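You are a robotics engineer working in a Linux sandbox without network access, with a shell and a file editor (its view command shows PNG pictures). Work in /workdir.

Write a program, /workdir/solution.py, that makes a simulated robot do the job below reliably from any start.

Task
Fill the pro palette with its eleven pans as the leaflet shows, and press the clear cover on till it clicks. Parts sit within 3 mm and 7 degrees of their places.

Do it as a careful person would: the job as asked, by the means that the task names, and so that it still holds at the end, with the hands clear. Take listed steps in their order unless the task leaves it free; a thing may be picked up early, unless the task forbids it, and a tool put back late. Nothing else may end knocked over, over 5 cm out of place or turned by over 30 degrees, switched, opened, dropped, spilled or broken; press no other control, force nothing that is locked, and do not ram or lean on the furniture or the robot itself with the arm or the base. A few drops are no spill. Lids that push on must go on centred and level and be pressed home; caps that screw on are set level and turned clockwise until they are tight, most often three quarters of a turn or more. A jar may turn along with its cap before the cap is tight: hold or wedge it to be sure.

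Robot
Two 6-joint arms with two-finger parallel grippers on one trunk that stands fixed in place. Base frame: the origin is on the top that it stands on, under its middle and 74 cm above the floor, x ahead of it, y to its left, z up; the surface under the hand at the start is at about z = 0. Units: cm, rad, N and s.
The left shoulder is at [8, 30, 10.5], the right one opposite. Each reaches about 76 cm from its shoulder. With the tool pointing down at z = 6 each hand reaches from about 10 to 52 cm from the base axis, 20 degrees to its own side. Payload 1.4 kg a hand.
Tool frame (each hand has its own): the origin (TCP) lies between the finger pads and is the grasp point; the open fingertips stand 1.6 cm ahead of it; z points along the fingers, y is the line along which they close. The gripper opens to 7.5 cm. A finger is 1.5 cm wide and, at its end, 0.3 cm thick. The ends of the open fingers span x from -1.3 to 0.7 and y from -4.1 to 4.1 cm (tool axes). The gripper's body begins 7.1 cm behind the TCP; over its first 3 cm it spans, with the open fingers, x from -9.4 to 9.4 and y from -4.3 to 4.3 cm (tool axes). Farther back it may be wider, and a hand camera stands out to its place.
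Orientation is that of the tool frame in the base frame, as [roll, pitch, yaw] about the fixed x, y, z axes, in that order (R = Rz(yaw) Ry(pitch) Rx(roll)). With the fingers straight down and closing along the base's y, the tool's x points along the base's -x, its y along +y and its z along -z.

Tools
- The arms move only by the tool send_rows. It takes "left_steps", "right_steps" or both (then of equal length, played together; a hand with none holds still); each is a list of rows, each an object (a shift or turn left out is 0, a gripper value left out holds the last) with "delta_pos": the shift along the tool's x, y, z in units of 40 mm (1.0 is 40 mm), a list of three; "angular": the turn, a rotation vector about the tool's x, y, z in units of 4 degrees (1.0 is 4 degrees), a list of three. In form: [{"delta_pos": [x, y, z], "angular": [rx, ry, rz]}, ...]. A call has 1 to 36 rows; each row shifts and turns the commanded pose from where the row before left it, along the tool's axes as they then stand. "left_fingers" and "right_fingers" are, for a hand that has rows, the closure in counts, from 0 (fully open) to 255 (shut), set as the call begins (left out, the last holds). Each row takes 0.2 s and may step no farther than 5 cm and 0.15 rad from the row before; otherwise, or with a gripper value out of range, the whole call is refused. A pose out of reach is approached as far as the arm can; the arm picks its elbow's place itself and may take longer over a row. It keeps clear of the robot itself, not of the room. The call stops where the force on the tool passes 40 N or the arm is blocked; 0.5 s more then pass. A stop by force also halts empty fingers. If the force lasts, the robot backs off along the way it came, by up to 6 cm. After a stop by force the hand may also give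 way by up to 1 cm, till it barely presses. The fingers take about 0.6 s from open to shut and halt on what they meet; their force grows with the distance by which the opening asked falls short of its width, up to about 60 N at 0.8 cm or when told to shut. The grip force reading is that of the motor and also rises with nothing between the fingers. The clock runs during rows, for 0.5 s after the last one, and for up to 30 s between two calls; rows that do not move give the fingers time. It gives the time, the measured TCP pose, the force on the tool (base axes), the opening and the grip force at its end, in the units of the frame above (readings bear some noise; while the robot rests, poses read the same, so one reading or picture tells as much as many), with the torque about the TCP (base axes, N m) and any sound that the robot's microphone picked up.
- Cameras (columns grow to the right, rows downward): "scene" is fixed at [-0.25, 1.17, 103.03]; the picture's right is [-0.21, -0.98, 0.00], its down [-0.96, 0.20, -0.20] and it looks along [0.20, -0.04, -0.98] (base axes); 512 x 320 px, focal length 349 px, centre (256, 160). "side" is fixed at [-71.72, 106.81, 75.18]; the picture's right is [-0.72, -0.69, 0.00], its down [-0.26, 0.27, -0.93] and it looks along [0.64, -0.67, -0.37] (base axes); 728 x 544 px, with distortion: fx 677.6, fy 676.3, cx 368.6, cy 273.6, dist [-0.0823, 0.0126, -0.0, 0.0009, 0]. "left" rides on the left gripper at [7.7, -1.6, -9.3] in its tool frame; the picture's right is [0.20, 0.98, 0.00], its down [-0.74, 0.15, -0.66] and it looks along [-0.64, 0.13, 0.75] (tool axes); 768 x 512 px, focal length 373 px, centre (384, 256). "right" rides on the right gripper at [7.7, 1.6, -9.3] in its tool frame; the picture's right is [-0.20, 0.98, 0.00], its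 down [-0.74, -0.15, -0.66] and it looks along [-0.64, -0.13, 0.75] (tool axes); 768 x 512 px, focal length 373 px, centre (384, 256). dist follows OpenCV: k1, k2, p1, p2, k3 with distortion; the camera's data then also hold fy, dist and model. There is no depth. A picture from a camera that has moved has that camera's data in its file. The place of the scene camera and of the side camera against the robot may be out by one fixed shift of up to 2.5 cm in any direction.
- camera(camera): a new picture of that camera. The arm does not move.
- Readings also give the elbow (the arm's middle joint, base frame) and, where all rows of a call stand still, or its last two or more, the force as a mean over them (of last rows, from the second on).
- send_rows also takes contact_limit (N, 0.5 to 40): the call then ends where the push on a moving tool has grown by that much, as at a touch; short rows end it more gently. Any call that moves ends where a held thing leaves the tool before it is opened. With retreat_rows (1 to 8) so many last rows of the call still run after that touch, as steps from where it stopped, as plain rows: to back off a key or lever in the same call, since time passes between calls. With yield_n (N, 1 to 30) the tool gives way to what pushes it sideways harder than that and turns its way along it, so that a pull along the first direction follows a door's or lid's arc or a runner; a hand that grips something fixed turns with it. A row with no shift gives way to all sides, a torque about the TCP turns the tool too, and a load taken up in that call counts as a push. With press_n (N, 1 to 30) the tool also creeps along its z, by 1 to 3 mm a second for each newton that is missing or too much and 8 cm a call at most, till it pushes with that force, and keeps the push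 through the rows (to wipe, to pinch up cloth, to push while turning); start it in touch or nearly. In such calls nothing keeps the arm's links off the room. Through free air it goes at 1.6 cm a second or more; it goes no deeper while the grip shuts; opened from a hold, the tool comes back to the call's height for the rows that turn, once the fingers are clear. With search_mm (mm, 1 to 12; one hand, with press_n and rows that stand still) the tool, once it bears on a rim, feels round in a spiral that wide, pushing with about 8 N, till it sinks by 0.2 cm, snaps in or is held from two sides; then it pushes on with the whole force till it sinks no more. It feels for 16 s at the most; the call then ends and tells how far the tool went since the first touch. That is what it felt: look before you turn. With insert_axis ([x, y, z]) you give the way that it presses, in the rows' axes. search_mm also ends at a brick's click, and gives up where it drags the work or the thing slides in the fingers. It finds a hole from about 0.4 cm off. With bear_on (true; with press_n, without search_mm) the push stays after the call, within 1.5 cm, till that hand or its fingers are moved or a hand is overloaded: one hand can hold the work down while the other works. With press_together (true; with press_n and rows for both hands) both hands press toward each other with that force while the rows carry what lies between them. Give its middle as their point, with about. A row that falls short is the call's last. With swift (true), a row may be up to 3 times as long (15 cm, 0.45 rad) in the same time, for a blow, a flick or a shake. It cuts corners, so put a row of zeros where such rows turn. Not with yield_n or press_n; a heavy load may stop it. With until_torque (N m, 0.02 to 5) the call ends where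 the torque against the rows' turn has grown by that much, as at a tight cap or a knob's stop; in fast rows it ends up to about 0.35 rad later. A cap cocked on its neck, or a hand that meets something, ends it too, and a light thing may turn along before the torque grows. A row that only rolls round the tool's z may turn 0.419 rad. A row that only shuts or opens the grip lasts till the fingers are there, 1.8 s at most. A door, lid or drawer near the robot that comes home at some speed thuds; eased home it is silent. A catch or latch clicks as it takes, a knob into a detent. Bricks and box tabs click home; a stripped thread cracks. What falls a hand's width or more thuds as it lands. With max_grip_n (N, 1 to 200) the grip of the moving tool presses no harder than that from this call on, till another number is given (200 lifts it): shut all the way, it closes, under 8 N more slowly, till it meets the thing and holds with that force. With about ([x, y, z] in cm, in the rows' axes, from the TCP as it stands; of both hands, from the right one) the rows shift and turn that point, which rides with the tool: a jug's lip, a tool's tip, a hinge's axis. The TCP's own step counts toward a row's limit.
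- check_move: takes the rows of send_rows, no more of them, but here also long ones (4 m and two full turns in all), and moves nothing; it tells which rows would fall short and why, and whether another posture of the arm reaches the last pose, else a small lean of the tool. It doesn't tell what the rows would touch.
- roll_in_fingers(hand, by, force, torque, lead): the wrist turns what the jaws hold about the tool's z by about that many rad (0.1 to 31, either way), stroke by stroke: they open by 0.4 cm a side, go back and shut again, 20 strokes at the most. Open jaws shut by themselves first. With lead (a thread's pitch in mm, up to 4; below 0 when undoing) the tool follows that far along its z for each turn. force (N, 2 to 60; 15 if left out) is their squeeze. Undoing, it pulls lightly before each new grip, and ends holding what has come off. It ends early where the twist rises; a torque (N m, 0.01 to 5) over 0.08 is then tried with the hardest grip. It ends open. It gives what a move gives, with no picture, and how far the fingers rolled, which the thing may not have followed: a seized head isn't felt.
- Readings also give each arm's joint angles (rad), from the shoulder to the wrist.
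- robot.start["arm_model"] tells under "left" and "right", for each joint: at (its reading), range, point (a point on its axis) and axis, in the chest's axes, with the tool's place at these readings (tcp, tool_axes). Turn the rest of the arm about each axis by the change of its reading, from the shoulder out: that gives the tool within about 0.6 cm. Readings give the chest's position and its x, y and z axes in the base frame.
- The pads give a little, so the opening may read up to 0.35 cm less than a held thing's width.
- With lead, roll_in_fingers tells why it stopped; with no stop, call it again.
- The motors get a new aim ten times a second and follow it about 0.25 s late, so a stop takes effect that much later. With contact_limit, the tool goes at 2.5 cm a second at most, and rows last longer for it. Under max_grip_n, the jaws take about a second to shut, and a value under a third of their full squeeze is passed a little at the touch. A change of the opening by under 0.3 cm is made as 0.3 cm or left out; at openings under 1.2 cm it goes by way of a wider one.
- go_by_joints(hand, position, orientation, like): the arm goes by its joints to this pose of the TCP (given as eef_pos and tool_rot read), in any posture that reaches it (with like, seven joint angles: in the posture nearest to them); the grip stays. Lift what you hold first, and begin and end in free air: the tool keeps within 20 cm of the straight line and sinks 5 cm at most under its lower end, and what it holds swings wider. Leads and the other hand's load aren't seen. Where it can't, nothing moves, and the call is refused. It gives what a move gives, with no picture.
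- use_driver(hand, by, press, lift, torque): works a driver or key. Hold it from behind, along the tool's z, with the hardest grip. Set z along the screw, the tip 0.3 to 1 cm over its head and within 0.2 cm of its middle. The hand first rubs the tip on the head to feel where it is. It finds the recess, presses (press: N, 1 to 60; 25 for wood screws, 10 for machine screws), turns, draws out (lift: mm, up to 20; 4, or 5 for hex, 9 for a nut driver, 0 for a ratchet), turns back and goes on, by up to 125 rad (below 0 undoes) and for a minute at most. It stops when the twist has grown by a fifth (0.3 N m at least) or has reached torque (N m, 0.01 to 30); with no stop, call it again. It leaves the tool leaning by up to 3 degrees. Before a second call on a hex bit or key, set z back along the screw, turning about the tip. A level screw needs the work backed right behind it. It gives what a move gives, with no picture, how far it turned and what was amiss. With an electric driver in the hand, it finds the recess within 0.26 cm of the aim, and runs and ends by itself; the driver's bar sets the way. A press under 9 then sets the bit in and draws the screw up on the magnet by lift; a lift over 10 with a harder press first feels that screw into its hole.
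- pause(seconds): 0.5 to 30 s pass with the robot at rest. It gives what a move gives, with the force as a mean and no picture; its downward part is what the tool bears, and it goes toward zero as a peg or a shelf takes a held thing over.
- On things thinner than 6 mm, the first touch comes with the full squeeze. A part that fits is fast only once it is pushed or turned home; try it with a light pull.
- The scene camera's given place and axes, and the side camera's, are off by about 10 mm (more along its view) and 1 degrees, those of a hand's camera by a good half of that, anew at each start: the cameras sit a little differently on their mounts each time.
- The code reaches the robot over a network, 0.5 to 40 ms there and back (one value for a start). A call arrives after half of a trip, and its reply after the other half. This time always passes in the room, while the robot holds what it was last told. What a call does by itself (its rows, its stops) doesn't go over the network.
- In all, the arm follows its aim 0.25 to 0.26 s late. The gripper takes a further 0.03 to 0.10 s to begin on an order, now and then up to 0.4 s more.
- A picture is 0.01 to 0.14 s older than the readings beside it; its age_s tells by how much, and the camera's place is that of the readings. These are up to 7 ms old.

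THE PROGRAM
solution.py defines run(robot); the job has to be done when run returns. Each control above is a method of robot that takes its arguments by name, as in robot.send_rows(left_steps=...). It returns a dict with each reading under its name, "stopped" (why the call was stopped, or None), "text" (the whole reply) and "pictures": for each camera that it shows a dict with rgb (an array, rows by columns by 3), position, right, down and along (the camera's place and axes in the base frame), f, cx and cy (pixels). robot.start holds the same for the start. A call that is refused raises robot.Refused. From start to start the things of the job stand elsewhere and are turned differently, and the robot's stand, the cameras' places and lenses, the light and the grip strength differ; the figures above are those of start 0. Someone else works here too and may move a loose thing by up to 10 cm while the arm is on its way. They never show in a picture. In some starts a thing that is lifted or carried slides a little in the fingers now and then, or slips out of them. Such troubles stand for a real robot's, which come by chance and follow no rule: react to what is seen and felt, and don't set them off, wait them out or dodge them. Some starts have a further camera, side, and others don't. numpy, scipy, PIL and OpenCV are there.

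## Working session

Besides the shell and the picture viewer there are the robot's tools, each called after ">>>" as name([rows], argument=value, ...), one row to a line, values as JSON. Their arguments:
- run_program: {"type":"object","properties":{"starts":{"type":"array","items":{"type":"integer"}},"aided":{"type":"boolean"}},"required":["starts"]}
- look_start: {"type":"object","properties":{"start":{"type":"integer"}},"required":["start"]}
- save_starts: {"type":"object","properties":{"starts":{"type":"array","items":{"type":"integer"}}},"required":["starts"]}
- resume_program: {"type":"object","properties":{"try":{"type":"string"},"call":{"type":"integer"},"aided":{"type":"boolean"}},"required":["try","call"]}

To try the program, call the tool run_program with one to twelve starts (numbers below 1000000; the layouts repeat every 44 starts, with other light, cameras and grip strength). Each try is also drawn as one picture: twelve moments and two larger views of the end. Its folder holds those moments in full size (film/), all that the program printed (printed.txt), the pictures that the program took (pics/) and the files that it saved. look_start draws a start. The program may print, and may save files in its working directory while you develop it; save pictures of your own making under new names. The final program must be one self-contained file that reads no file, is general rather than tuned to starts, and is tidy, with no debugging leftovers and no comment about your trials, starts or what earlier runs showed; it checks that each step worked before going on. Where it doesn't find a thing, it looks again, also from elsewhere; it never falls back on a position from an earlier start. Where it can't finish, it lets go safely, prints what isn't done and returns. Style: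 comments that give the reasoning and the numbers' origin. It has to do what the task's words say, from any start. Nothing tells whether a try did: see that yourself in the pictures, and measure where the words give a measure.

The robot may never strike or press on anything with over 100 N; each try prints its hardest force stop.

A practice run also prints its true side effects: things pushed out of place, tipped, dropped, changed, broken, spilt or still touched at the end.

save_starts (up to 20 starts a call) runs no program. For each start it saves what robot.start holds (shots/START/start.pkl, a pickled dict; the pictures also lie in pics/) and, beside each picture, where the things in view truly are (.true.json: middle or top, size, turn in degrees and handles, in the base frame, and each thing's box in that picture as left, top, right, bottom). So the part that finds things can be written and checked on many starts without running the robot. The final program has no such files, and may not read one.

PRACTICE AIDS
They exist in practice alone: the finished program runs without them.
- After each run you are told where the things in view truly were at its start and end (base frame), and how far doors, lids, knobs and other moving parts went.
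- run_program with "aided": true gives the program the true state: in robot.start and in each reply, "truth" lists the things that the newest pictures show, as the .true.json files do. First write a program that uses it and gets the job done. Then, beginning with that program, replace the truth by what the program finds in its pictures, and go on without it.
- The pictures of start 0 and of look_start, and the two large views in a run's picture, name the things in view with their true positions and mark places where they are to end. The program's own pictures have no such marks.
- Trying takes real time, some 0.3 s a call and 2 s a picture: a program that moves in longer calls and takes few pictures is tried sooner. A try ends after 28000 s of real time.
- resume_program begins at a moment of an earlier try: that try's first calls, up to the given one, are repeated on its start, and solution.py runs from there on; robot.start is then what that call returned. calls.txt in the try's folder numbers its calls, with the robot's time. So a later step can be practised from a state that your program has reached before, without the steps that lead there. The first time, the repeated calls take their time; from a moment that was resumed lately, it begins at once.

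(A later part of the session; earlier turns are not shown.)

>>> run_program(starts=[28,29,30,31,33,35,36,39,42,43,19,17], aided=true)

```text
start 28: the program ran to its end; ended at 809 s after 427 calls; force stops 0; side effects: none; picture: runs/025_start28/film.png
truly, at the start (base frame, cm): face powder pan middle [35.0, 5.0, 1.5], turned 53.0 degrees; contour pan middle [22.8, -4.6, 1.5], turned 68.0 degrees; highlighter pan middle [39.2, -24.6, 1.5], turned 139.0 degrees; red lip pan middle [12.4, 9.4, 0.7], turned -167.0 degrees; pink lip pan middle [36.8, -15.5, 1.5], turned -24.0 degrees; orange lip pan middle [25.3, 16.2, 0.7], turned -31.0 degrees; teal shadow pan middle [41.5, 15.5, 0.7], turned 155.0 degrees; purple shadow pan middle [23.6, 8.2, 1.2], turned 35.0 degrees; green shadow pan middle [44.6, -4.5, 1.5], turned -120.0 degrees; blue shadow pan middle [13.1, 1.5, 0.7], turned -136.0 degrees; yellow shadow pan middle [36.0, 16.0, 0.7], turned -79.0 degrees; palette cover middle [35.2, -44.9, 2.5], turned -14.0 degrees; beige work board middle [31.6, -20.5, 0.7], turned -90.0 degrees; pro palette middle [26.6, -20.5, 1.8], turned -90.0 degrees; palette leaflet middle [59.1, -21.6, 13.3], turned -93.0 degrees
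truly, at the end (base frame, cm): face powder pan middle [29.5, -14.2, 2.9], turned 37.0 degrees; contour pan middle [30.7, -20.7, 2.9], turned 90.0 degrees; highlighter pan middle [30.7, -26.9, 2.9], turned 90.0 degrees; red lip pan middle [26.6, -19.5, 2.9], turned 90.0 degrees; pink lip pan middle [26.6, -23.8, 2.9], turned 0.0 degrees; orange lip pan middle [26.6, -28.1, 2.9], turned -90.0 degrees; teal shadow pan middle [22.4, -13.0, 2.9], turned 81.0 degrees; purple shadow pan middle [22.3, -16.7, 2.9], turned 8.0 degrees; green shadow pan middle [22.4, -20.4, 2.9], turned -136.0 degrees; blue shadow pan middle [22.4, -24.2, 2.9], turned 148.0 degrees; yellow shadow pan middle [22.3, -28.1, 2.9], turned 160.0 degrees; palette cover middle [26.6, -20.5, 3.9], turned 90.0 degrees; pro palette middle [26.6, -20.5, 1.8], turned -90.0 degrees; beige work board middle [31.6, -20.5, 0.7], turned -90.0 degrees; palette leaflet middle [59.1, -21.6, 13.3], turned -93.0 degrees
[80] Setback: the fingers didn't get down beside the face powder pan
[245] Setback: the teal shadow pan didn't go into its seat
[343] Setback: the yellow shadow pan didn't go into its seat
[427] The palette is filled and its cover has clicked on.
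[427] cpu 43 pictures 96

start 29: the program ran to its end; ended at 596 s after 328 calls; force stops 0; side effects: none; picture: runs/025_start29/film.png
truly, at the start (base frame, cm): face powder pan middle [43.4, -0.2, 1.5], turned -81.0 degrees; contour pan middle [40.3, -39.8, 1.5], turned 88.0 degrees; highlighter pan middle [41.4, -21.7, 1.5], turned -90.0 degrees; red lip pan middle [38.9, -13.3, 1.5], turned -107.0 degrees; pink lip pan middle [38.9, -31.8, 1.5], turned -92.0 degrees; orange lip pan middle [14.9, 15.0, 0.7], turned -94.0 degrees; teal shadow pan middle [7.8, 5.2, 0.7], turned 52.0 degrees; purple shadow pan middle [38.4, 12.9, 0.7], turned 75.0 degrees; green shadow pan middle [32.0, 15.9, 0.7], turned 86.0 degrees; blue shadow pan middle [36.9, -7.1, 1.5], turned -131.0 degrees; yellow shadow pan middle [8.7, -0.9, 0.7], turned -25.0 degrees; palette cover middle [25.9, -45.1, 2.5], turned 66.0 degrees; beige work board middle [31.6, -20.5, 0.7], turned -90.0 degrees; pro palette middle [26.6, -20.5, 1.8], turned -90.0 degrees; palette leaflet middle [59.2, -24.3, 13.3], turned -86.0 degrees
truly, at the end (base frame, cm): face powder pan middle [29.6, -14.1, 2.9], turned -161.0 degrees; contour pan middle [30.7, -20.7, 2.9], turned 90.0 degrees; highlighter pan middle [30.7, -26.9, 2.9], turned -90.0 degrees; red lip pan middle [26.6, -19.5, 2.9], turned -90.0 degrees; pink lip pan middle [26.6, -23.8, 2.9], turned -90.0 degrees; orange lip pan middle [26.6, -28.1, 2.9], turned -90.0 degrees; teal shadow pan middle [22.3, -12.9, 2.9], turned 7.0 degrees; purple shadow pan middle [22.4, -16.7, 2.9], turned 14.0 degrees; green shadow pan middle [22.4, -20.5, 2.9], turned 25.0 degrees; blue shadow pan middle [22.4, -24.4, 2.9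], turned -161.0 degrees; yellow shadow pan middle [22.4, -28.1, 2.9], turned 5.0 degrees; palette cover middle [26.6, -20.5, 3.9], turned 90.0 degrees; pro palette middle [26.6, -20.5, 1.8], turned -90.0 degrees; beige work board middle [31.6, -20.5, 0.7], turned -90.0 degrees; palette leaflet middle [59.2, -24.3, 13.3], turned -86.0 degrees
[72] Setback: the fingers didn't get down beside the face powder pan
[82] Setback: the face powder pan slipped out
[328] The palette is filled and its cover has clicked on.
[328] cpu 38 pictures 75

start 30: the program ran to its end; ended at 777 s after 430 calls; force stops 0; side effects: none; picture: runs/025_start30/film.png
truly, at the start (base frame, cm): face powder pan middle [36.4, 1.5, 1.5], turned -90.0 degrees; contour pan middle [20.7, 3.8, 1.5], turned 173.0 degrees; highlighter pan middle [36.4, -16.7, 1.5], turned -90.0 degrees; red lip pan middle [6.6, 6.4, 0.7], turned 155.0 degrees; pink lip pan middle [37.2, -6.3, 1.5], turned -118.0 degrees; orange lip pan middle [30.9, 21.9, 0.7], turned -10.0 degrees; teal shadow pan middle [16.1, 17.7, 0.7], turned -138.0 degrees; purple shadow pan middle [28.3, 9.3, 1.5], turned -95.0 degrees; green shadow pan middle [35.6, 11.6, 1.5], turned 174.0 degrees; blue shadow pan middle [48.3, 14.5, 0.7], turned 103.0 degrees; yellow shadow pan middle [9.9, 18.0, 0.7], turned 47.0 degrees; palette cover middle [28.0, -38.6, 2.5], turned 37.0 degrees; palette leaflet middle [53.8, -15.1, 13.3], turned -89.0 degrees; beige work board middle [26.6, -15.5, 0.7], turned -90.0 degrees; pro palette middle [21.6, -15.5, 1.8], turned -90.0 degrees; press leaflet middle [55.9, 14.3, -20.7], turned -90.0 degrees
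truly, at the end (base frame, cm): face powder pan middle [24.6, -9.2, 2.9], turned -133.0 degrees; contour pan middle [25.7, -15.7, 2.9], turned 90.0 degrees; highlighter pan middle [25.7, -21.8, 2.9], turned 90.0 degrees; red lip pan middle [21.6, -14.5, 2.9], turned -180.0 degrees; pink lip pan middle [21.6, -18.8, 2.9], turned 180.0 degrees; orange lip pan middle [21.6, -23.1, 2.9], turned -89.0 degrees; teal shadow pan middle [17.4, -7.9, 2.9], turned 180.0 degrees; purple shadow pan middle [17.4, -11.7, 2.9], turned -138.0 degrees; green shadow pan middle [17.4, -15.4, 2.9], turned -154.0 degrees; blue shadow pan middle [17.4, -19.3, 2.9], turned 2.0 degrees; yellow shadow pan middle [17.4, -23.1, 2.9], turned -23.0 degrees; palette cover middle [21.6, -15.5, 3.9], turned 90.0 degrees; beige work board middle [26.6, -15.5, 0.7], turned -90.0 degrees; pro palette middle [21.6, -15.5, 1.8], turned -90.0 degrees; palette leaflet middle [53.8, -15.5, 13.3], turned -89.0 degrees
[68] Setback: the highlighter pan didn't go into its seat
[361] Setback: the fingers didn't get down beside the blue shadow pan
[430] The palette is filled and its cover has clicked on.
[430] cpu 45 pictures 94

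start 31: the program ran to its end; ended at 701 s after 386 calls; force stops 0; side effects: none; picture: runs/025_start31/film.png
truly, at the start (base frame, cm): face powder pan middle [41.0, -12.0, 1.5], turned -77.0 degrees; contour pan middle [19.8, -1.0, 1.5], turned -97.0 degrees; highlighter pan middle [41.4, -21.7, 1.5], turned -90.0 degrees; red lip pan middle [42.6, 15.7, 0.7], turned -127.0 degrees; pink lip pan middle [26.0, -33.7, 1.5], turned 161.0 degrees; orange lip pan middle [26.4, 17.3, 0.7], turned 37.0 degrees; teal shadow pan middle [44.8, 2.5, 1.5], turned 127.0 degrees; purple shadow pan middle [36.8, 7.0, 1.5], turned 138.0 degrees; green shadow pan middle [39.1, -4.9, 1.5], turned -122.0 degrees; blue shadow pan middle [23.3, 11.4, 0.7], turned 5.0 degrees; yellow shadow pan middle [32.1, 17.9, 0.7], turned -84.0 degrees; palette cover middle [26.1, -48.9, 2.5], turned -122.0 degrees; beige work board middle [31.6, -20.5, 0.7], turned -90.0 degrees; pro palette middle [26.6, -20.5, 1.8], turned -90.0 degrees; palette leaflet middle [59.0, -22.1, 13.3], turned -91.0 degrees
truly, at the end (base frame, cm): face powder pan middle [29.5, -14.2, 2.9], turned -80.0 degrees; contour pan middle [30.7, -20.7, 2.9], turned -90.0 degrees; highlighter pan middle [30.7, -26.9, 2.9], turned -90.0 degrees; red lip pan middle [26.5, -19.5, 2.9], turned 180.0 degrees; pink lip pan middle [26.5, -23.8, 2.9], turned 90.0 degrees; orange lip pan middle [26.5, -28.1, 2.9], turned 90.0 degrees; teal shadow pan middle [22.4, -12.9, 2.9], turned 126.0 degrees; purple shadow pan middle [22.4, -16.7, 2.9], turned 30.0 degrees; green shadow pan middle [22.3, -20.5, 2.9], turned -155.0 degrees; blue shadow pan middle [22.4, -24.3, 2.9], turned -12.0 degrees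; yellow shadow pan middle [22.3, -28.1, 2.9], turned 138.0 degrees; palette cover middle [26.6, -20.5, 3.9], turned -90.0 degrees; pro palette middle [26.6, -20.5, 1.8], turned -90.0 degrees; beige work board middle [31.6, -20.5, 0.7], turned -90.0 degrees; palette leaflet middle [59.0, -22.1, 13.3], turned -91.0 degrees
[89] Setback: the fingers missed the orange lip pan
[191] Setback: the fingers didn't get down beside the green shadow pan
[227] Setback: the fingers didn't get down beside the purple shadow pan
[279] Setback: the fingers didn't get down beside the teal shadow pan
[386] The palette is filled and its cover has clicked on.
[386] cpu 40 pictures 81

start 33: the program ran to its end; ended at 764 s after 419 calls; force stops 0; side effects: none; picture: runs/025_start33/film.png
truly, at the start (base frame, cm): face powder pan middle [24.4, 5.5, 1.5], turned -136.0 degrees; contour pan middle [39.3, 4.5, 1.5], turned 10.0 degrees; highlighter pan middle [40.8, -10.5, 1.5], turned 134.0 degrees; red lip pan middle [27.6, 22.8, 0.7], turned 37.0 degrees; pink lip pan middle [41.4, -22.5, 1.5], turned -33.0 degrees; orange lip pan middle [49.2, 22.0, 0.7], turned -148.0 degrees; teal shadow pan middle [32.7, 2.7, 1.5], turned -140.0 degrees; purple shadow pan middle [36.9, -2.8, 1.5], turned -51.0 degrees; green shadow pan middle [5.6, 10.0, 0.7], turned 174.0 degrees; blue shadow pan middle [16.9, 8.5, 1.2], turned 69.0 degrees; yellow shadow pan middle [40.6, 21.9, 0.7], turned -16.0 degrees; palette cover middle [24.6, -33.3, 2.5], turned -23.0 degrees; palette leaflet middle [58.4, -14.4, 13.3], turned -90.0 degrees; beige work board middle [31.6, -10.5, 0.7], turned -90.0 degrees; pro palette middle [26.6, -10.5, 1.8], turned -90.0 degrees
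truly, at the end (base frame, cm): face powder pan middle [29.6, -4.1, 2.9], turned -136.0 degrees; contour pan middle [30.7, -10.7, 2.9], turned 90.0 degrees; highlighter pan middle [30.6, -16.9, 2.9], turned 90.0 degrees; red lip pan middle [26.6, -9.5, 2.9], turned 90.0 degrees; pink lip pan middle [26.5, -13.8, 2.9], turned -90.0 degrees; orange lip pan middle [26.5, -18.1, 2.9], turned 0.0 degrees; teal shadow pan middle [22.4, -2.9, 2.9], turned 175.0 degrees; purple shadow pan middle [22.3, -6.7, 2.9], turned -51.0 degrees; green shadow pan middle [22.3, -10.5, 2.9], turned 113.0 degrees; blue shadow pan middle [22.4, -14.3, 2.9], turned 80.0 degrees; yellow shadow pan middle [22.4, -18.1, 2.9], turned -149.0 degrees; palette cover middle [26.6, -10.5, 3.9], turned -90.0 degrees; pro palette middle [26.6, -10.5, 1.8], turned -90.0 degrees; beige work board middle [31.6, -10.5, 0.7], turned -90.0 degrees; palette leaflet middle [58.4, -14.4, 13.3], turned -90.0 degrees
[58] Setback: the fingers didn't get down beside the contour pan
[319] Setback: the yellow shadow pan didn't go into its seat
[419] The palette is filled and its cover has clicked on.
[419] cpu 43 pictures 85

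start 35: the program ran to its end; ended at 570 s after 302 calls; force stops 0; side effects: none; picture: runs/025_start35/film.png
truly, at the start (base frame, cm): face powder pan middle [32.1, 28.8, 0.7], turned -69.0 degrees; contour pan middle [36.7, -15.9, 1.5], turned -97.0 degrees; highlighter pan middle [40.5, -7.1, 1.5], turned -11.0 degrees; red lip pan middle [41.5, 3.7, 1.5], turned 56.0 degrees; pink lip pan middle [41.4, -19.3, 1.5], turned -90.0 degrees; orange lip pan middle [19.4, 26.1, 0.7], turned -29.0 degrees; teal shadow pan middle [33.0, 5.6, 1.5], turned 173.0 degrees; purple shadow pan middle [18.4, 16.3, 1.5], turned -125.0 degrees; green shadow pan middle [10.4, 9.6, 0.7], turned -61.0 degrees; blue shadow pan middle [21.8, 6.5, 1.5], turned -90.0 degrees; yellow shadow pan middle [42.6, 9.3, 1.5], turned -125.0 degrees; palette cover middle [33.3, -37.2, 2.5], turned -17.0 degrees; beige work board middle [31.6, -10.5, 0.7], turned -90.0 degrees; pro palette middle [26.6, -10.5, 1.8], turned -90.0 degrees; palette leaflet middle [58.3, -9.7, 13.3], turned -89.0 degrees
truly, at the end (base frame, cm): face powder pan middle [29.6, -4.1, 2.9], turned -113.0 degrees; contour pan middle [30.6, -10.7, 2.9], turned -90.0 degrees; highlighter pan middle [30.7, -16.9, 2.9], turned -90.0 degrees; red lip pan middle [26.6, -9.5, 2.9], turned 0.0 degrees; pink lip pan middle [26.6, -13.8, 2.9], turned -90.0 degrees; orange lip pan middle [26.5, -18.1, 2.9], turned 90.0 degrees; teal shadow pan middle [22.4, -2.9, 2.9], turned 159.0 degrees; purple shadow pan middle [22.4, -6.7, 2.9], turned -139.0 degrees; green shadow pan middle [22.3, -10.5, 2.9], turned -90.0 degrees; blue shadow pan middle [22.4, -14.2, 2.9], turned -104.0 degrees; yellow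 shadow pan middle [22.4, -18.1, 2.9], turned 162.0 degrees; palette cover middle [26.6, -10.5, 3.9], turned -90.0 degrees; pro palette middle [26.6, -10.5, 1.8], turned -90.0 degrees; beige work board middle [31.6, -10.5, 0.7], turned -90.0 degrees; palette leaflet middle [58.3, -9.7, 13.3], turned -89.0 degrees
[302] The palette is filled and its cover has clicked on.
[302] cpu 28 pictures 67

start 36: the program ran to its end; ended at 671 s after 359 calls; force stops 0; side effects: none; picture: runs/025_start36/film.png
truly, at the start (base frame, cm): face powder pan middle [16.1, 6.8, 1.2], turned 118.0 degrees; contour pan middle [39.0, -12.9, 1.5], turned 152.0 degrees; highlighter pan middle [37.2, -21.4, 1.5], turned 104.0 degrees; red lip pan middle [47.8, 7.0, 0.7], turned 124.0 degrees; pink lip pan middle [44.4, -39.7, 1.5], turned 0.0 degrees; orange lip pan middle [44.0, 13.1, 0.7], turned -148.0 degrees; teal shadow pan middle [24.2, -3.4, 1.5], turned -150.0 degrees; purple shadow pan middle [30.9, 17.7, 0.7], turned 112.0 degrees; green shadow pan middle [9.7, -4.5, 0.7], turned -163.0 degrees; blue shadow pan middle [36.3, 15.5, 0.7], turned 112.0 degrees; yellow shadow pan middle [33.3, -6.6, 1.5], turned -66.0 degrees; palette cover middle [27.0, -38.9, 2.5], turned -4.0 degrees; beige work board middle [31.6, -20.5, 0.7], turned -90.0 degrees; pro palette middle [26.6, -20.5, 1.8], turned -90.0 degrees; palette leaflet middle [58.6, -22.5, 13.3], turned -94.0 degrees
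truly, at the end (base frame, cm): face powder pan middle [29.6, -14.1, 2.9], turned 70.0 degrees; contour pan middle [30.7, -20.7, 2.9], turned 90.0 degrees; highlighter pan middle [30.7, -26.9, 2.9], turned 90.0 degrees; red lip pan middle [26.6, -19.5, 2.9], turned 90.0 degrees; pink lip pan middle [26.6, -23.8, 2.9], turned 90.0 degrees; orange lip pan middle [26.5, -28.1, 2.9], turned 90.0 degrees; teal shadow pan middle [22.4, -12.9, 2.9], turned 178.0 degrees; purple shadow pan middle [22.4, -16.8, 2.9], turned 4.0 degrees; green shadow pan middle [22.4, -20.5, 2.9], turned 164.0 degrees; blue shadow pan middle [22.4, -24.4, 2.9], turned -25.0 degrees; yellow shadow pan middle [22.4, -28.2, 2.9], turned -67.0 degrees; palette cover middle [26.6, -20.5, 3.9], turned 90.0 degrees; pro palette middle [26.6, -20.5, 1.8], turned -90.0 degrees; beige work board middle [31.6, -20.5, 0.7], turned -90.0 degrees; palette leaflet middle [58.6, -22.5, 13.3], turned -94.0 degrees
[273] Setback: the yellow shadow pan didn't go into its seat
[359] The palette is filled and its cover has clicked on.
[359] cpu 33 pictures 79

start 39: the program ran to its end; ended at 574 s after 311 calls; force stops 0; side effects: none; picture: runs/025_start39/film.png
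truly, at the start (base frame, cm): face powder pan middle [32.7, 22.5, 1.5], turned 48.0 degrees; contour pan middle [41.9, 18.4, 1.5], turned 144.0 degrees; highlighter pan middle [39.4, -1.2, 1.5], turned 55.0 degrees; red lip pan middle [30.7, 13.2, 1.5], turned -163.0 degrees; pink lip pan middle [41.3, -15.4, 1.5], turned -73.0 degrees; orange lip pan middle [21.9, 22.3, 1.5], turned -103.0 degrees; teal shadow pan middle [40.4, 25.5, 1.5], turned -123.0 degrees; purple shadow pan middle [29.8, 32.5, 0.7], turned 93.0 degrees; green shadow pan middle [16.8, 16.2, 1.2], turned 126.0 degrees; blue shadow pan middle [44.2, 35.2, 0.7], turned -89.0 degrees; yellow shadow pan middle [25.2, 17.5, 1.5], turned -162.0 degrees; palette cover middle [32.5, -30.5, 2.4], turned -29.0 degrees; beige work board middle [31.6, -0.5, 0.7], turned -90.0 degrees; pro palette middle [26.6, -0.5, 1.8], turned -90.0 degrees; palette leaflet middle [59.2, 0.1, 13.3], turned -85.0 degrees
truly, at the end (base frame, cm): face powder pan middle [29.6, 5.8, 2.9], turned 17.0 degrees; contour pan middle [30.7, -0.7, 2.9], turned -90.0 degrees; highlighter pan middle [30.7, -6.9, 2.9], turned 90.0 degrees; red lip pan middle [26.6, 0.5, 2.9], turned -180.0 degrees; pink lip pan middle [26.6, -3.8, 2.9], turned 0.0 degrees; orange lip pan middle [26.6, -8.0, 2.9], turned -180.0 degrees; teal shadow pan middle [22.4, 7.2, 2.9], turned -170.0 degrees; purple shadow pan middle [22.5, 3.3, 2.9], turned 31.0 degrees; green shadow pan middle [22.4, -0.5, 2.9], turned 82.0 degrees; blue shadow pan middle [22.4, -4.3, 2.9], turned -151.0 degrees; yellow shadow pan middle [22.4, -8.1, 2.9], turned -179.0 degrees; palette cover middle [26.6, -0.5, 3.9], turned -90.0 degrees; pro palette middle [26.6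, -0.5, 1.8], turned -90.0 degrees; beige work board middle [31.6, -0.5, 0.7], turned -90.0 degrees; palette leaflet middle [59.2, 0.1, 13.3], turned -85.0 degrees
[31] Setback: the fingers didn't get down beside the highlighter pan
[311] The palette is filled and its cover has clicked on.
[311] cpu 28 pictures 67

start 42: the program ran to its end; ended at 543 s after 287 calls; force stops 0; side effects: none; picture: runs/025_start42/film.png
truly, at the start (base frame, cm): face powder pan middle [26.4, 17.9, 0.7], turned -157.0 degrees; contour pan middle [38.1, -6.6, 1.5], turned 56.0 degrees; highlighter pan middle [39.6, -18.3, 1.5], turned 109.0 degrees; red lip pan middle [20.6, 8.5, 1.5], turned 58.0 degrees; pink lip pan middle [41.4, -24.3, 1.5], turned -90.0 degrees; orange lip pan middle [28.2, 8.7, 1.5], turned 126.0 degrees; teal shadow pan middle [44.2, -5.9, 1.5], turned 162.0 degrees; purple shadow pan middle [44.7, -14.8, 1.5], turned 84.0 degrees; green shadow pan middle [45.2, 16.9, 0.7], turned -135.0 degrees; blue shadow pan middle [14.8, 2.0, 0.7], turned 173.0 degrees; yellow shadow pan middle [46.6, 9.9, 1.2], turned -116.0 degrees; palette cover middle [24.8, -37.0, 2.5], turned 84.0 degrees; beige work board middle [31.6, -15.5, 0.7], turned -90.0 degrees; palette leaflet middle [58.3, -17.7, 13.3], turned -92.0 degrees; pro palette middle [26.6, -15.5, 1.8], turned -90.0 degrees; square post middle [25.2, -36.8, -27.7], turned -90.0 degrees
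truly, at the end (base frame, cm): face powder pan middle [29.6, -9.1, 2.9], turned 174.0 degrees; contour pan middle [30.6, -15.7, 2.9], turned 90.0 degrees; highlighter pan middle [30.7, -21.9, 2.9], turned 90.0 degrees; red lip pan middle [26.6, -14.5, 2.9], turned -90.0 degrees; pink lip pan middle [26.6, -18.8, 2.9], turned -90.0 degrees; orange lip pan middle [26.5, -23.1, 2.9], turned 90.0 degrees; teal shadow pan middle [22.4, -7.9, 2.9], turned 133.0 degrees; purple shadow pan middle [22.4, -11.7, 2.9], turned 41.0 degrees; green shadow pan middle [22.4, -15.5, 2.9], turned 136.0 degrees; blue shadow pan middle [22.4, -19.3, 2.9], turned 114.0 degrees; yellow shadow pan middle [22.4, -23.1, 2.9], turned 154.0 degrees; palette cover middle [26.6, -15.5, 3.9], turned 90.0 degrees; pro palette middle [26.6, -15.5, 1.8], turned -90.0 degrees; beige work board middle [31.6, -15.5, 0.7], turned -90.0 degrees; palette leaflet middle [58.3, -17.7, 13.3], turned -92.0 degrees; square post middle [25.2, -36.8, -27.7], turned -90.0 degrees
[113] Setback: the fingers didn't get down beside the red lip pan
[287] The palette is filled and its cover has clicked on.
[287] cpu 31 pictures 68

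start 43: the program ran to its end; ended at 516 s after 268 calls; force stops 0; side effects: none; picture: runs/025_start43/film.png
truly, at the start (base frame, cm): face powder pan middle [44.1, 12.7, 0.7], turned -34.0 degrees; contour pan middle [37.2, -4.8, 1.5], turned -92.0 degrees; highlighter pan middle [41.4, -21.7, 1.5], turned -90.0 degrees; red lip pan middle [30.5, -3.0, 1.5], turned 167.0 degrees; pink lip pan middle [41.4, -29.3, 1.5], turned -90.0 degrees; orange lip pan middle [22.7, -5.6, 1.5], turned 23.0 degrees; teal shadow pan middle [8.8, -0.4, 0.7], turned 126.0 degrees; purple shadow pan middle [7.7, 7.0, 0.7], turned -43.0 degrees; green shadow pan middle [28.5, 4.2, 1.5], turned -13.0 degrees; blue shadow pan middle [15.1, 0.3, 0.7], turned 71.0 degrees; yellow shadow pan middle [26.2, 13.6, 0.7], turned -96.0 degrees; palette cover middle [24.9, -46.1, 2.5], turned 118.0 degrees; beige work board middle [31.6, -20.5, 0.7], turned -90.0 degrees; pro palette middle [26.6, -20.5, 1.8], turned -90.0 degrees; palette leaflet middle [58.4, -23.2, 13.3], turned -86.0 degrees
truly, at the end (base frame, cm): face powder pan middle [29.6, -14.2, 2.9], turned -153.0 degrees; contour pan middle [30.7, -20.7, 2.9], turned -90.0 degrees; highlighter pan middle [30.7, -26.9, 2.9], turned -90.0 degrees; red lip pan middle [26.6, -19.5, 2.9], turned 90.0 degrees; pink lip pan middle [26.6, -23.8, 2.9], turned -90.0 degrees; orange lip pan middle [26.6, -28.1, 2.9], turned 0.0 degrees; teal shadow pan middle [22.4, -13.0, 2.9], turned 112.0 degrees; purple shadow pan middle [22.4, -16.7, 2.9], turned -102.0 degrees; green shadow pan middle [22.4, -20.5, 2.9], turned -57.0 degrees; blue shadow pan middle [22.3, -24.3, 2.9], turned 42.0 degrees; yellow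 shadow pan middle [22.3, -28.1, 2.9], turned 101.0 degrees; palette cover middle [26.6, -20.5, 3.9], turned 90.0 degrees; pro palette middle [26.6, -20.5, 1.8], turned -90.0 degrees; beige work board middle [31.6, -20.5, 0.7], turned -90.0 degrees; palette leaflet middle [58.4, -23.2, 13.3], turned -86.0 degrees
[195] Setback: the fingers didn't get down beside the yellow shadow pan
[268] The palette is filled and its cover has clicked on.
[268] cpu 33 pictures 67

start 19: the program ran to its end; ended at 672 s after 349 calls; force stops 0; side effects: none; picture: runs/025_start19/film.png
truly, at the start (base frame, cm): face powder pan middle [41.7, 10.2, 1.5], turned -93.0 degrees; contour pan middle [43.2, -21.5, 1.5], turned 44.0 degrees; highlighter pan middle [41.4, -11.7, 1.5], turned -90.0 degrees; red lip pan middle [39.1, 2.8, 1.5], turned 122.0 degrees; pink lip pan middle [36.2, -18.8, 1.5], turned -4.0 degrees; orange lip pan middle [11.4, 5.4, 0.7], turned 170.0 degrees; teal shadow pan middle [32.4, 8.6, 1.5], turned -89.0 degrees; purple shadow pan middle [32.4, 26.7, 0.7], turned -49.0 degrees; green shadow pan middle [40.2, -5.0, 1.5], turned 151.0 degrees; blue shadow pan middle [52.5, 18.9, 0.7], turned 12.0 degrees; yellow shadow pan middle [18.0, 23.9, 0.7], turned -111.0 degrees; palette cover middle [24.3, -33.0, 2.5], turned -157.0 degrees; beige work board middle [31.6, -10.5, 0.7], turned -90.0 degrees; pro palette middle [26.6, -10.5, 1.8], turned -90.0 degrees; palette leaflet middle [57.6, -8.0, 13.3], turned -91.0 degrees
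truly, at the end (base frame, cm): face powder pan middle [29.6, -4.2, 2.9], turned -107.0 degrees; contour pan middle [30.7, -10.7, 2.9], turned 90.0 degrees; highlighter pan middle [30.7, -16.9, 2.9], turned -90.0 degrees; red lip pan middle [26.6, -9.5, 2.9], turned 0.0 degrees; pink lip pan middle [26.6, -13.8, 2.9], turned 0.0 degrees; orange lip pan middle [26.6, -18.1, 2.9], turned 90.0 degrees; teal shadow pan middle [22.4, -2.9, 2.9], turned -101.0 degrees; purple shadow pan middle [22.4, -6.7, 2.9], turned -131.0 degrees; green shadow pan middle [22.5, -10.5, 2.9], turned 111.0 degrees; blue shadow pan middle [22.4, -14.3, 2.9], turned -105.0 degrees; yellow shadow pan middle [22.4, -18.1, 2.9], turned 102.0 degrees; palette cover middle [26.6, -10.5, 3.9], turned -90.0 degrees; pro palette middle [26.6, -10.5, 1.8], turned -90.0 degrees; beige work board middle [31.6, -10.5, 0.7], turned -90.0 degrees; palette leaflet middle [57.6, -8.0, 13.3], turned -91.0 degrees
[180] Setback: there is no room to put the purple shadow pan down
[181] Setback: there is no room to put the purple shadow pan down
[182] Setback: there is no room to put the purple shadow pan down
[183] Setback: there is no room to put the purple shadow pan down
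[349] The palette is filled and its cover has clicked on.
[349] cpu 58 pictures 85

start 17: the program ran to its end; ended at 565 s after 319 calls; force stops 0; side effects: none; picture: runs/025_start17/film.png
truly, at the start (base frame, cm): face powder pan middle [38.3, 14.0, 0.7], turned -119.0 degrees; contour pan middle [41.4, -14.2, 1.5], turned -134.0 degrees; highlighter pan middle [39.1, -24.2, 1.5], turned 19.0 degrees; red lip pan middle [40.5, 0.1, 1.5], turned 42.0 degrees; pink lip pan middle [24.4, -42.4, 1.5], turned -50.0 degrees; orange lip pan middle [9.7, 11.4, 0.7], turned 112.0 degrees; teal shadow pan middle [38.1, -6.3, 1.5], turned -136.0 degrees; purple shadow pan middle [13.2, -4.3, 0.7], turned 1.0 degrees; green shadow pan middle [43.6, -31.5, 1.5], turned 29.0 degrees; blue shadow pan middle [20.6, 3.9, 1.5], turned -60.0 degrees; yellow shadow pan middle [23.5, 12.5, 0.7], turned 120.0 degrees; palette cover middle [36.4, -46.5, 2.5], turned 94.0 degrees; beige work board middle [31.6, -20.5, 0.7], turned -90.0 degrees; pro palette middle [26.6, -20.5, 1.8], turned -90.0 degrees; palette leaflet middle [58.9, -21.7, 13.3], turned -93.0 degrees
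truly, at the end (base frame, cm): face powder pan middle [29.5, -14.2, 2.9], turned -164.0 degrees; contour pan middle [30.7, -20.7, 2.9], turned -90.0 degrees; highlighter pan middle [30.7, -26.9, 2.9], turned 90.0 degrees; red lip pan middle [26.6, -19.5, 2.9], turned 0.0 degrees; pink lip pan middle [26.6, -23.8, 2.9], turned 0.0 degrees; orange lip pan middle [26.6, -28.1, 2.9], turned 90.0 degrees; teal shadow pan middle [22.3, -12.9, 2.9], turned -136.0 degrees; purple shadow pan middle [22.3, -16.7, 2.9], turned -44.0 degrees; green shadow pan middle [22.3, -20.5, 2.9], turned 120.0 degrees; blue shadow pan middle [22.4, -24.3, 2.9], turned -60.0 degrees; yellow shadow pan middle [22.4, -28.1, 2.9], turned 150.0 degrees; palette cover middle [26.6, -20.5, 3.9], turned 90.0 degrees; pro palette middle [26.6, -20.5, 1.8], turned -90.0 degrees; beige work board middle [31.6, -20.5, 0.7], turned -90.0 degrees; palette leaflet middle [58.9, -21.7, 13.3], turned -93.0 degrees
[237] Setback: the yellow shadow pan didn't go into its seat
[319] The palette is filled and its cover has clicked on.
[319] cpu 31 pictures 76
```

```bash
cd /workdir/dev && cat dbg.py && cat st.py && python st.py 25 | tail -40
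```

```text
# ---- development wrapper
import pickle,time,os,json
np.set_printoptions(precision=2,suppress=True,linewidth=170)
LOG=[];TRUTH={};NC=[0];T0=time.process_time()
DF=open('dbg.txt','a');OUT=[];_print=print
def P_(*a): _print(f'[{NC[0]}]',*a,file=DF,flush=True)
def print(*a): P_('!!',*a);OUT.append(f'[{NC[0]}] '+' '.join(map(str,a)))
class Spy:
    def __init__(s,r): s.r=r;s.start=r.start;s.Refused=r.Refused;s.tr(r.start)
    def tr(s,r):
        for t in r.get('truth',[]) or []: TRUTH[t['name']]=t
    def __getattr__(s,n):
        f=getattr(s.r,n)
        def g(**k):
            r=f(**k);NC[0]+=1;s.tr(r)
            x=[l for l in r['text'].split('\n') if not l.startswith(('left_','right_','chest','clock','left joints','right joints','elbow','picture'))]
            if n!='camera' and (r['stopped'] or 'heard' in r['text'] or 'reach' in r['text'] or 'press_n' in k): P_('   ',n,{a:b for a,b in k.items() if 'steps' not in a and 'axis' not in a},r['stopped'],' | '.join(x)[:330])
            return r
        return g
def _wrap(cls,name,after):
    f=getattr(cls,name)
    def g(s,*a,**k):
        r=f(s,*a,**k);after(s,r,*a,**k);return r
    setattr(cls,name,g)
def _look(s,arm,afresh=False,_f=Job.look):
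    before=arm.tool;LAST.clear();n=len(LOG)
    try: v=_f(s,arm,afresh)
    finally:
        LOG[-1].update(hold=arm.hold,held=arm.held and arm.held.name,cal=pickle.dumps(s.calibration.__dict__ if len(LOG)<30 else {k:v for k,v in s.calibration.__dict__.items() if k!='P'}),seated=[p.seated for p in s.scene.pans],truth=dict(TRUTH),leaflet=s.scene.leaflet)
        pickle.dump(LOG[-1],open('log.pkl','ab'))
    d=to_vector(inv(before)@arm.tool);m=''
    if arm.held is not None:
        a,z,t,y=s.scene.misfit(arm.held,arm.tool@arm.hold);m=f'held {LAST.get("hold","")} aside {a:.2f} up {z:.2f} tilt {t/DEG:.1f} turn {y/DEG:.1f}'
    P_(f'look {n} {arm.hand[0]}',arm.tool[:3,3].round(1),LAST.get('pal',''),f'corr {np.linalg.norm(d[:3]):.2f} {np.linalg.norm(d[3:])/DEG:.1f}' if v.shows_palette else '-',m)
    return v
LAST={}
Job.look=_look
_wrap(View,'__init__',lambda s,r,arm,rgb:LOG.append(dict(hand=arm.hand,q=arm.q,slack=arm.slack,gap=arm.gap,call=NC[0])))
_wrap(Calibration,'surprise',lambda s,r,h,q,sl,fit:LAST.update(pal=f'pal {fit.match:.2f}/{fit.seen} s{r:.1f}'))
def _hold(s,arm,view,_f=Job.see_hold):
    h=arm.hold;r=_f(s,arm,view);d=to_vector(inv(h)@arm.hold);LAST['hold']=f'd {np.linalg.norm(d[:3]):.2f} {np.linalg.norm(d[3:])/DEG:.1f} depth {TIP-arm.hold[2,3]:.2f}'+('' if r else ' NOT SEEN');return r
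Job.see_hold=_hold
_wrap(Job,'choose_grip',lambda s,r,p:P_('no grip',p.name,p.pose[:3,3]) if r is None else P_(f'grip {p.name} at',p.pose[:3,3].round(1),f'tilt {tilt_of(p.pose)/DEG:.0f}',r[0].hand,f'pitch {r[1].pitch/DEG:.0f} gap {r[1].gap:.1f} cost {r[1].cost:.1f}','direct' if r[2] else 'relay',f'cpu {time.process_time()-T0:.0f}'))
def _home(s,view,part,_f=Scene.is_home,_m=Scene.misfit):
    got=[]
    Scene.misfit=lambda s,p,T:(got.append(_m(s,p,T)),got[-1])[1]
    r=_f(s,view,part);Scene.misfit=_m;a,z,t,y=got[-1];P_(f'   home {part.name} {r} {a:.2f} {z:.2f} {t/DEG:.1f} {y/DEG:.1f}');return r
Scene.is_home=_home
def _bear(s,r):
    tr=TRUTH;P_('palette',to_vector(s.calibration.palette)[[0,1,5]],tr.get('pro palette',{}).get('centre'),'leaflet',s.scene.leaflet is not None and to_vector(s.scene.leaflet)[[0,1,5]],tr.get('palette leaflet',{}).get('centre'),tr.get('palette leaflet',{}).get('yaw'),f'cpu {time.process_time()-T0:.0f}')
    o=[]
    for p in s.scene.parts:
        t=tr.get('palette cover' if p.is_cover else p.name)
        o.append(p.name[:4]+(' NONE' if p.pose is None else ' ?' if not t else f' {np.linalg.norm(p.pose[:2,3]-t["centre"][:2]):.1f}'+(f' t{tilt_of(p.pose)/DEG:.0f}/{t["tilt"]:.0f}' if t["tilt"] or tilt_of(p.pose)>.03 else '')))
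    P_('; '.join(o))
    if STOP_AFTER_SURVEY: raise Setback('survey only')
_wrap(Job,'get_bearings',_bear)
def _line(s,T,*a,_f=Arm.line,**k):
    _f(s,T,*a,**k)
    if VERBOSE: d=(s.tool-T)[:3,3]*10;P_('      line miss mm',d.round(1),(to_vector(inv(T)@s.tool)[3:]/DEG).round(1),'' if k.get('free',True) else 'contact')
Arm.line=_line
def _trim(s,point,target,_f=Arm.trim):
    n=NC[0];_f(s,point,target);j=s.dipped(s.joints,point,target[2]);P_(f'      trim {NC[0]-n} miss mm',((apply(forward(s.hand,j),point)-target)[:2]*10).round(1),f'height {apply(s.tool,point)[2]-target[2]-.05:.2f}')
Arm.trim=_trim
def _enter(s,r,arm,aim):
    a,z,t,y=s.scene.misfit(arm.held,arm.tool@arm.hold);t_=TRUTH.get(arm.held.name,{}).get('centre');P_(f'      entered {arm.held.name} aside {a:.2f} up {z:.2f} stretch {arm.stretch:.3f}')
_wrap(Job,'enter',_enter)
def _follow(s,path,free=True,settle=3,_f=Arm.follow,**k):
    q0=s.q;_f(s,path,free,settle,**k)
    pickle.dump(dict(call=NC[0],hand=s.hand,q0=q0,q=s.q,command=s.command,goal=s.reading(path[-1]),path=np.array(path[-4:]),free=free,lag=s.lag.copy(),held=s.held is not None,slack=s.slack),open('lag.pkl','ab'))
Arm.follow=_follow
_run=run
def run(robot):
    try: _run(Spy(robot))
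    finally: print(f'cpu {time.process_time()-T0:.0f} pictures {len(LOG)}');_print('\n'.join(o[:110] for o in (OUT if len(OUT)<7 else OUT[:4]+OUT[-2:])))
STOP_AFTER_SURVEY=False;VERBOSE=False
import glob,re,sys,collections,numpy as np
E=collections.defaultdict(list);H=collections.defaultdict(list);D=collections.defaultdict(list)
for n in sys.argv[1:]:
  for f in sorted(glob.glob(f'/workdir/runs/{int(n):03d}_start*/dbg.txt')):
    cnt=0;first=True
    for l in open(f):
        if ' grip ' in l and ' at [' in l: cnt=0;first=True;name=re.search(r'grip (.*) at',l)[1]
        m=re.search(r'depth (\S+)',l)
        if m and first: D[name].append(float(m[1]));first=False
        if 'entered' in l: cnt+=1
        m=re.search(r'home (.*) (True|False) (\S+) (\S+) (\S+)',l)
        if m and cnt: E[m[1]].append(cnt);H[m[1]].append([float(x) for x in m.groups()[2:]]);cnt=0
for k in E: h=np.array(H[k]);print(f'{k:18s}',''.join(map(str,E[k])),'up med %.2f sd %.2f'%(np.median(h[:,1]),h[:,1].std()),'aside %.2f tilt %.1f'%(np.median(h[:,0]),np.median(h[:,2])),'depth %.2f sd %.2f'%(np.mean(D[k]),np.std(D[k])))
highlighter pan    111112112111 up med 0.00 sd 0.02 aside 0.04 tilt 0.8 depth 0.57 sd 0.14
contour pan        111111111111 up med 0.02 sd 0.01 aside 0.05 tilt 0.2 depth 0.67 sd 0.13
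face powder pan    111111111111 up med -0.01 sd 0.03 aside 0.05 tilt 0.3 depth 0.80 sd 0.15
orange lip pan     111111211111 up med -0.03 sd 0.01 aside 0.04 tilt 0.3 depth 0.72 sd 0.11
pink lip pan       111111111111 up med -0.03 sd 0.02 aside 0.04 tilt 0.5 depth 0.59 sd 0.08
red lip pan        111111111111 up med 0.00 sd 0.02 aside 0.05 tilt 0.3 depth 0.78 sd 0.17
green shadow pan   111111111211 up med 0.00 sd 0.02 aside 0.04 tilt 0.6 depth 0.72 sd 0.15
purple shadow pan  111111111111 up med -0.01 sd 0.04 aside 0.04 tilt 0.4 depth 0.79 sd 0.16
teal shadow pan    111111111111 up med -0.02 sd 0.07 aside 0.06 tilt 0.3 depth 0.86 sd 0.19
yellow shadow pan  111111311111 up med -0.01 sd 0.03 aside 0.04 tilt 0.6 depth 0.83 sd 0.16
blue shadow pan    111111111111 up med 0.03 sd 0.03 aside 0.07 tilt 0.2 depth 0.74 sd 0.15
cover              111111111111 up med -0.03 sd 0.02 aside 0.02 tilt 0.2 depth -0.24 sd 0.08
```

```bash
cd /workdir && cat src/d_arm.py
```

```text
# ---------------------------------------------------------------- where the hands truly are

class Calibration:
    """A Kalman filter for what the motor readings don't tell, fed by every sight of the palette.

    For each arm: a fixed error of each joint, its sag under the arm's weight, its backlash, a
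    remainder that changes as the arm moves on, and the camera's seat. Then the palette's pose.
    """
    OFFSET, SAG, BACKLASH, REST, MOUNT = (np.arange(6) + 6 * k for k in range(5))
    FIRST = {"left": 0, "right": 30}
    PALETTE = np.arange(60, 66)
    REST_SPREAD = 0.002

    def __init__(self):
        arm = np.r_[[0.02, 0.025, 0.025, 0.04, 0.04, 0.04], [0.004] * 3, [0.01] * 3, [0.003] * 6,
                    [self.REST_SPREAD] * 6, [0.02] * 3, [0.003] * 3]
        self.x = np.zeros(66)
        self.P = np.diag(np.square(np.r_[arm, arm, np.zeros(6)]))
        self.mounts, self.palette_guess = {}, None
        # The joints' errors turn the hand by degrees, but they shift its fingertips by some millimetres only.
        for hand, (swing, radius) in itertools.product(SIDE, ((-0.6, 24), (0, 42), (0.6, 30))):
            T = around(hand, swing, radius, 5)
            q = inverse(hand, T)
            H = jacobian(hand, q, T[:3, 3])[:3] @ self.pattern(hand, q, np.zeros(6))
            self.P -= self.P @ H.T @ np.linalg.solve(H @ self.P @ H.T + 0.7 ** 2 * np.eye(3), H @ self.P)

    def part(self, hand, name):
        return self.FIRST[hand] + name

    def pattern(self, hand, q, slack):
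        """The matrix that turns the state into the six joint errors."""
        A = np.zeros((6, 66))
        for name, factor in ((self.OFFSET, 1), (self.SAG, gravity_torque(hand, q)), (self.BACKLASH, slack), (self.REST, 1)):
            A[range(6), self.part(hand, name)] = factor
        return A

    def error(self, hand, q, slack):
        return self.pattern(hand, q, slack) @ self.x

    def mount(self, hand):
        return self.mounts[hand] @ to_pose(self.x[self.part(hand, self.MOUNT)])

    @property
    def palette(self):
        return self.palette_guess @ to_pose(self.x[self.PALETTE])

    def place_palette(self, T):
        """Starts the palette anew, lying flat at about this place."""
        self.palette_guess = frame(rz(yaw_of(T)), (T[0, 3], T[1, 3], PALETTE_TOP))
        self.x[self.PALETTE] = self.P[self.PALETTE] = self.P[:, self.PALETTE] = 0
        self.P[self.PALETTE, self.PALETTE] = np.square([5, 5, 0.03, 0.002, 0.002, 0.2])

    def loosen_palette(self, by):
        """The palette may have been pushed this far (cm) over the board."""
        self.P[self.PALETTE, self.PALETTE] += np.square([by, by, 0, 0, 0, by / 10])

    def moved(self, hand, by):
        """The remainder is forgotten as the joints move on."""
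        rest, keep = self.part(hand, self.REST), np.exp(-np.abs(by) / 0.3 - 0.03)
        self.x[rest] *= keep
        self.P[rest] *= keep[:, None]
        self.P[:, rest] *= keep
        self.P[rest, rest] += self.REST_SPREAD ** 2 * (1 - keep ** 2)

    def predict(self, hand, q, slack):
        """The palette before the camera, and how that changes with the state."""
        A, palette = self.pattern(hand, q, slack), self.palette
        true = q + A @ self.x
        seen = inv(forward(hand, true) @ self.mount(hand)) @ palette
        H = -np.kron(np.eye(2), palette[:3, :3].T) @ jacobian(hand, true, palette[:3, 3]) @ A
        back = seen[:3, :3].T
        H[:, self.part(hand, self.MOUNT)] = -np.block([[back, back @ np.cross(np.eye(3), seen[:3, 3]).T],
                                                       [np.zeros((3, 3)), back]])
        H[:, self.PALETTE] = np.eye(6)
        return seen, H

    def surprise(self, hand, q, slack, fit):
        """How many standard deviations a fit lies from what was expected."""
        seen, H = self.predict(hand, q, slack)
        miss = to_vector(inv(seen) @ fit.pose)
        return np.sqrt(abs(miss @ fit.information @ np.linalg.solve(H @ self.P @ H.T @ fit.information + np.eye(6), miss)))

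    def update(self, hand, q, slack, fit):
        before = self.x.copy()
        for _ in range(3):
            seen, H = self.predict(hand, q, slack)
            gain = self.P @ H.T @ fit.information @ np.linalg.inv(H @ self.P @ H.T @ fit.information + np.eye(6))
            self.x = before + gain @ (to_vector(inv(seen) @ fit.pose) + H @ (self.x - before))
        self.P -= gain @ H @ self.P
        self.P = (self.P + self.P.T) / 2


# ---------------------------------------------------------------- moving an arm

# How far each joint stays behind its command (rad) when it moves down and up: its friction.
LAG = np.array([[-7, -19, -18, -12, -13, -14], [5, 14, 13, 11, 11, 13]]) / 1000
BACKLASH = 0.004
FULL_GAP = 7.5


class Setback(Exception):
    """A step didn't work out; it is tried again in another way."""


def row(start, end):
    step = to_vector(inv(start) @ end)
    return {"delta_pos": (step[:3] / 4).tolist(), "angular": (step[3:] / (4 * DEG)).tolist()}


def pieces(start, end, length, turn):
    """Into how many pieces of at most this length and turn the way between two poses falls."""
    step = to_vector(inv(start) @ end)
    return int(max(np.linalg.norm(step[:3]) / length, np.linalg.norm(step[3:]) / turn)) + 1


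class Arm:
    """One arm. `q` and `command` are in the motors' terms; all else is where the arm truly is."""

    def __init__(self, robot, hand, calibration):
        self.robot, self.hand, self.calibration = robot, hand, calibration
        self.q, self.slack, self.lag = None, np.zeros(6), LAG.copy()
        self.held, self.hold = None, None  # what the fingers hold, and its pose in the tool frame
        self.width, self.stretch = 0.0, 1.0  # its width, and a factor that corrects its distance from the camera
        self.command, self.clicked, self.partner = None, False, None
        self.read(robot.start)

    def read(self, reply):
        h = self.hand
        pose = frame(Rotation.from_euler("xyz", reply[h + "_tool_rot"]).as_matrix(), reply[h + "_eef_pos"])
        q = np.array(reply[h + "_joint angles"])[[0, 1, 3, 4, 5, 6]]
        from_pose = inverse(h, pose)
        if from_pose is not None and np.abs(from_pose - q).max() < 0.004:
            q = from_pose  # the pose is given to 0.1 mm, which the rounded joint angles would spoil
        if self.q is not None:
            self.slack = np.clip(self.slack + (q - self.q) / BACKLASH, -1, 1)
            self.calibration.moved(h, q - self.q)
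        self.q, self.text, self.gap = q, reply["text"], reply[h + "_finger_gap"]
        self.clicked |= any("heard" in line and ("snap" in line or "click" in line) for line in self.text.splitlines())

    @property
    def joints(self):
        return self.q + self.calibration.error(self.hand, self.q, self.slack)

    @property
    def tool(self):
        return forward(self.hand, self.joints)

    def reading(self, joints):
        return joints - self.calibration.error(self.hand, joints, np.zeros(6))

    def solve(self, T, margin=0.05):
        """The joint angles for a tool pose; None near a joint's end or with the elbow almost straight."""
        joints = inverse(self.hand, T)
        if joints is None or joints[2] < 0.45 + 3 * margin:
            return None
        reading = self.reading(joints)
        return joints if (reading > Q_LOW + margin).all() and (reading < Q_HIGH - margin).all() else None

    def resync(self):
        """Rows count from the commanded pose. Where that isn't known, it is set to the present one."""
        if self.command is None:
            self.command, T = self.q.copy(), forward(self.hand, self.q)
            try:
                self.read(self.robot.go_by_joints(hand=self.hand, position=T[:3, 3].tolist(), like=np.insert(self.q, 2, 0).tolist(),
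                                                  orientation=Rotation.from_matrix(T[:3, :3]).as_euler("xyz").tolist()))
            except self.robot.Refused:
                pass  # the present pose is then the best guess, and the lags that are learnt take up the rest

    def cut(self, a, b):
        """The way between two joint commands in pieces that a row may have (5 cm, 0.15 rad)."""
        if pieces(forward(self.hand, a), forward(self.hand, b), 4.8, 0.14) == 1:
            return [b]
        return self.cut(a, (a + b) / 2) + self.cut((a + b) / 2, b)

    def send(self, commands, gap=None, **options):
        """Sends joint commands as rows."""
        h, path = self.hand, [self.command]
        if gap is not None:
            options[h + "_fingers"] = int(np.clip(round(255 * (1 - gap / FULL_GAP)), 0, 255))
        for command in commands:
            path += self.cut(path[-1], command)
        for first in range(0, len(path) - 1, 36):
            poses = [forward(h, q) for q in path[first:first + 37]]
            try:
                reply = self.robot.send_rows(**{h + "_steps": [row(a, b) for a, b in zip(poses, poses[1:])]}, **options)
            except self.robot.Refused as why:
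                raise Setback(f"a move of the {h} arm was refused: {why}")
            self.read(reply)
            trouble = reply["stopped"] or ("out of reach" in self.text and "a row was out of reach")
            if "commanded pose is now the measured one" in self.text:  # that goes for both arms
                self.partner.read(reply)
                self.command, self.partner.command = self.q.copy(), None
            elif trouble or "press_n" in options:
                self.command = None
            else:
                self.command = path[first + len(poses) - 1]
            if self.held is not None and self.gap < self.width - 0.6:
                raise Setback(f"the {self.let_go().name} slipped out")
            if trouble and "press_n" not in options:
                raise Setback(f"the {h} arm stopped: {trouble}")

    def follow(self, path, free=True, settle=3, **options):
        """Runs through these joint angles, each command leading its joint by the friction's lag.

        In free air the lag that is left at the end is learnt, so a repeated move comes closer.
        """
        self.resync()
        commands, command, at, slack, way = [], self.command, self.q, self.slack, np.zeros(6)
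        backlash = self.calibration.x[self.calibration.part(self.hand, Calibration.BACKLASH)]
        for goal in map(self.reading, path):
            ahead = goal - backlash * slack - at
            moves = np.abs(ahead) > 0.0012
            way, slack = np.where(moves, np.sign(ahead), way), np.where(moves, np.sign(ahead), slack)
            at = np.where(moves, goal - backlash * slack, at)
            command = np.where(moves, at + np.where(way > 0, self.lag[1], self.lag[0]), command)
            commands.append(command)
        self.send(commands + commands[-1:] * settle, **options)
        if free and np.abs(command - self.q).max() > 0.045:
            self.command = None  # twice what friction explains: the command isn't what it was thought to be
        elif free:
            for j in np.flatnonzero(way):
                k = int(way[j] > 0)
                self.lag[k, j] += 0.4 * (np.clip(command[j] - self.q[j], LAG[k, j] - 0.012, LAG[k, j] + 0.012) - self.lag[k, j])

    def straight(self, start, end, step):
        """The joint angles along a straight move of the tool."""
        count, d = pieces(start, end, step, 0.08), to_vector(inv(start) @ end)
        path = [self.solve(start @ to_pose(d * k / count), -0.02) for k in range(1, count + 1)]
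        if any(joints is None for joints in path):
            raise Setback(f"a straight move is out of the {self.hand} arm's reach")
        return path

    def line(self, T, step, **options):
        self.follow(self.straight(self.tool, T, step), **options)

    def dipped(self, joints, point, z):
        """The joint angles at which the shoulder alone has brought a point of the tool frame to height z."""
        joints = joints.copy()
        for _ in range(2):
            at = apply(forward(self.hand, joints), point)
            joints[1] += (z - at[2]) / jacobian(self.hand, joints, at)[2, 1]
        return joints

    def trim(self, point, target):
        """Corrects the wrist till a dip of the shoulder would take `point` to within 0.4 mm of `target`.

        Joints stick and slip, so each move ends some 0.5 mm off by chance: the fewer move, the better.
        """
        for _ in range(7):
            joints = self.dipped(self.joints, point, target[2])
            miss = (target - apply(forward(self.hand, joints), point))[:2]
            if np.linalg.norm(miss) < 0.04:
                return
            turn = np.linalg.solve(jacobian(self.hand, joints, target)[:2, 3:5], miss)
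            self.follow([self.joints + np.r_[0, 0, 0, np.clip(turn, -0.02, 0.02), 0]], settle=2)

    def take(self, part, hold):
        self.held, self.hold, self.stretch = part, hold, 1.0
        self.width = self.gap + 0.13  # the pads give that much

    def let_go(self):
        """Forgets the held part, which now has to be looked for under the hand."""
        part, self.held = self.held, None
        part.note(self.tool @ self.hold, np.inf)
        return part

    def stay(self, rows, **options):
        """Rows that stand still, while the fingers move or the tool presses."""
        self.resync()
        self.send([self.command] * rows, **options)
```

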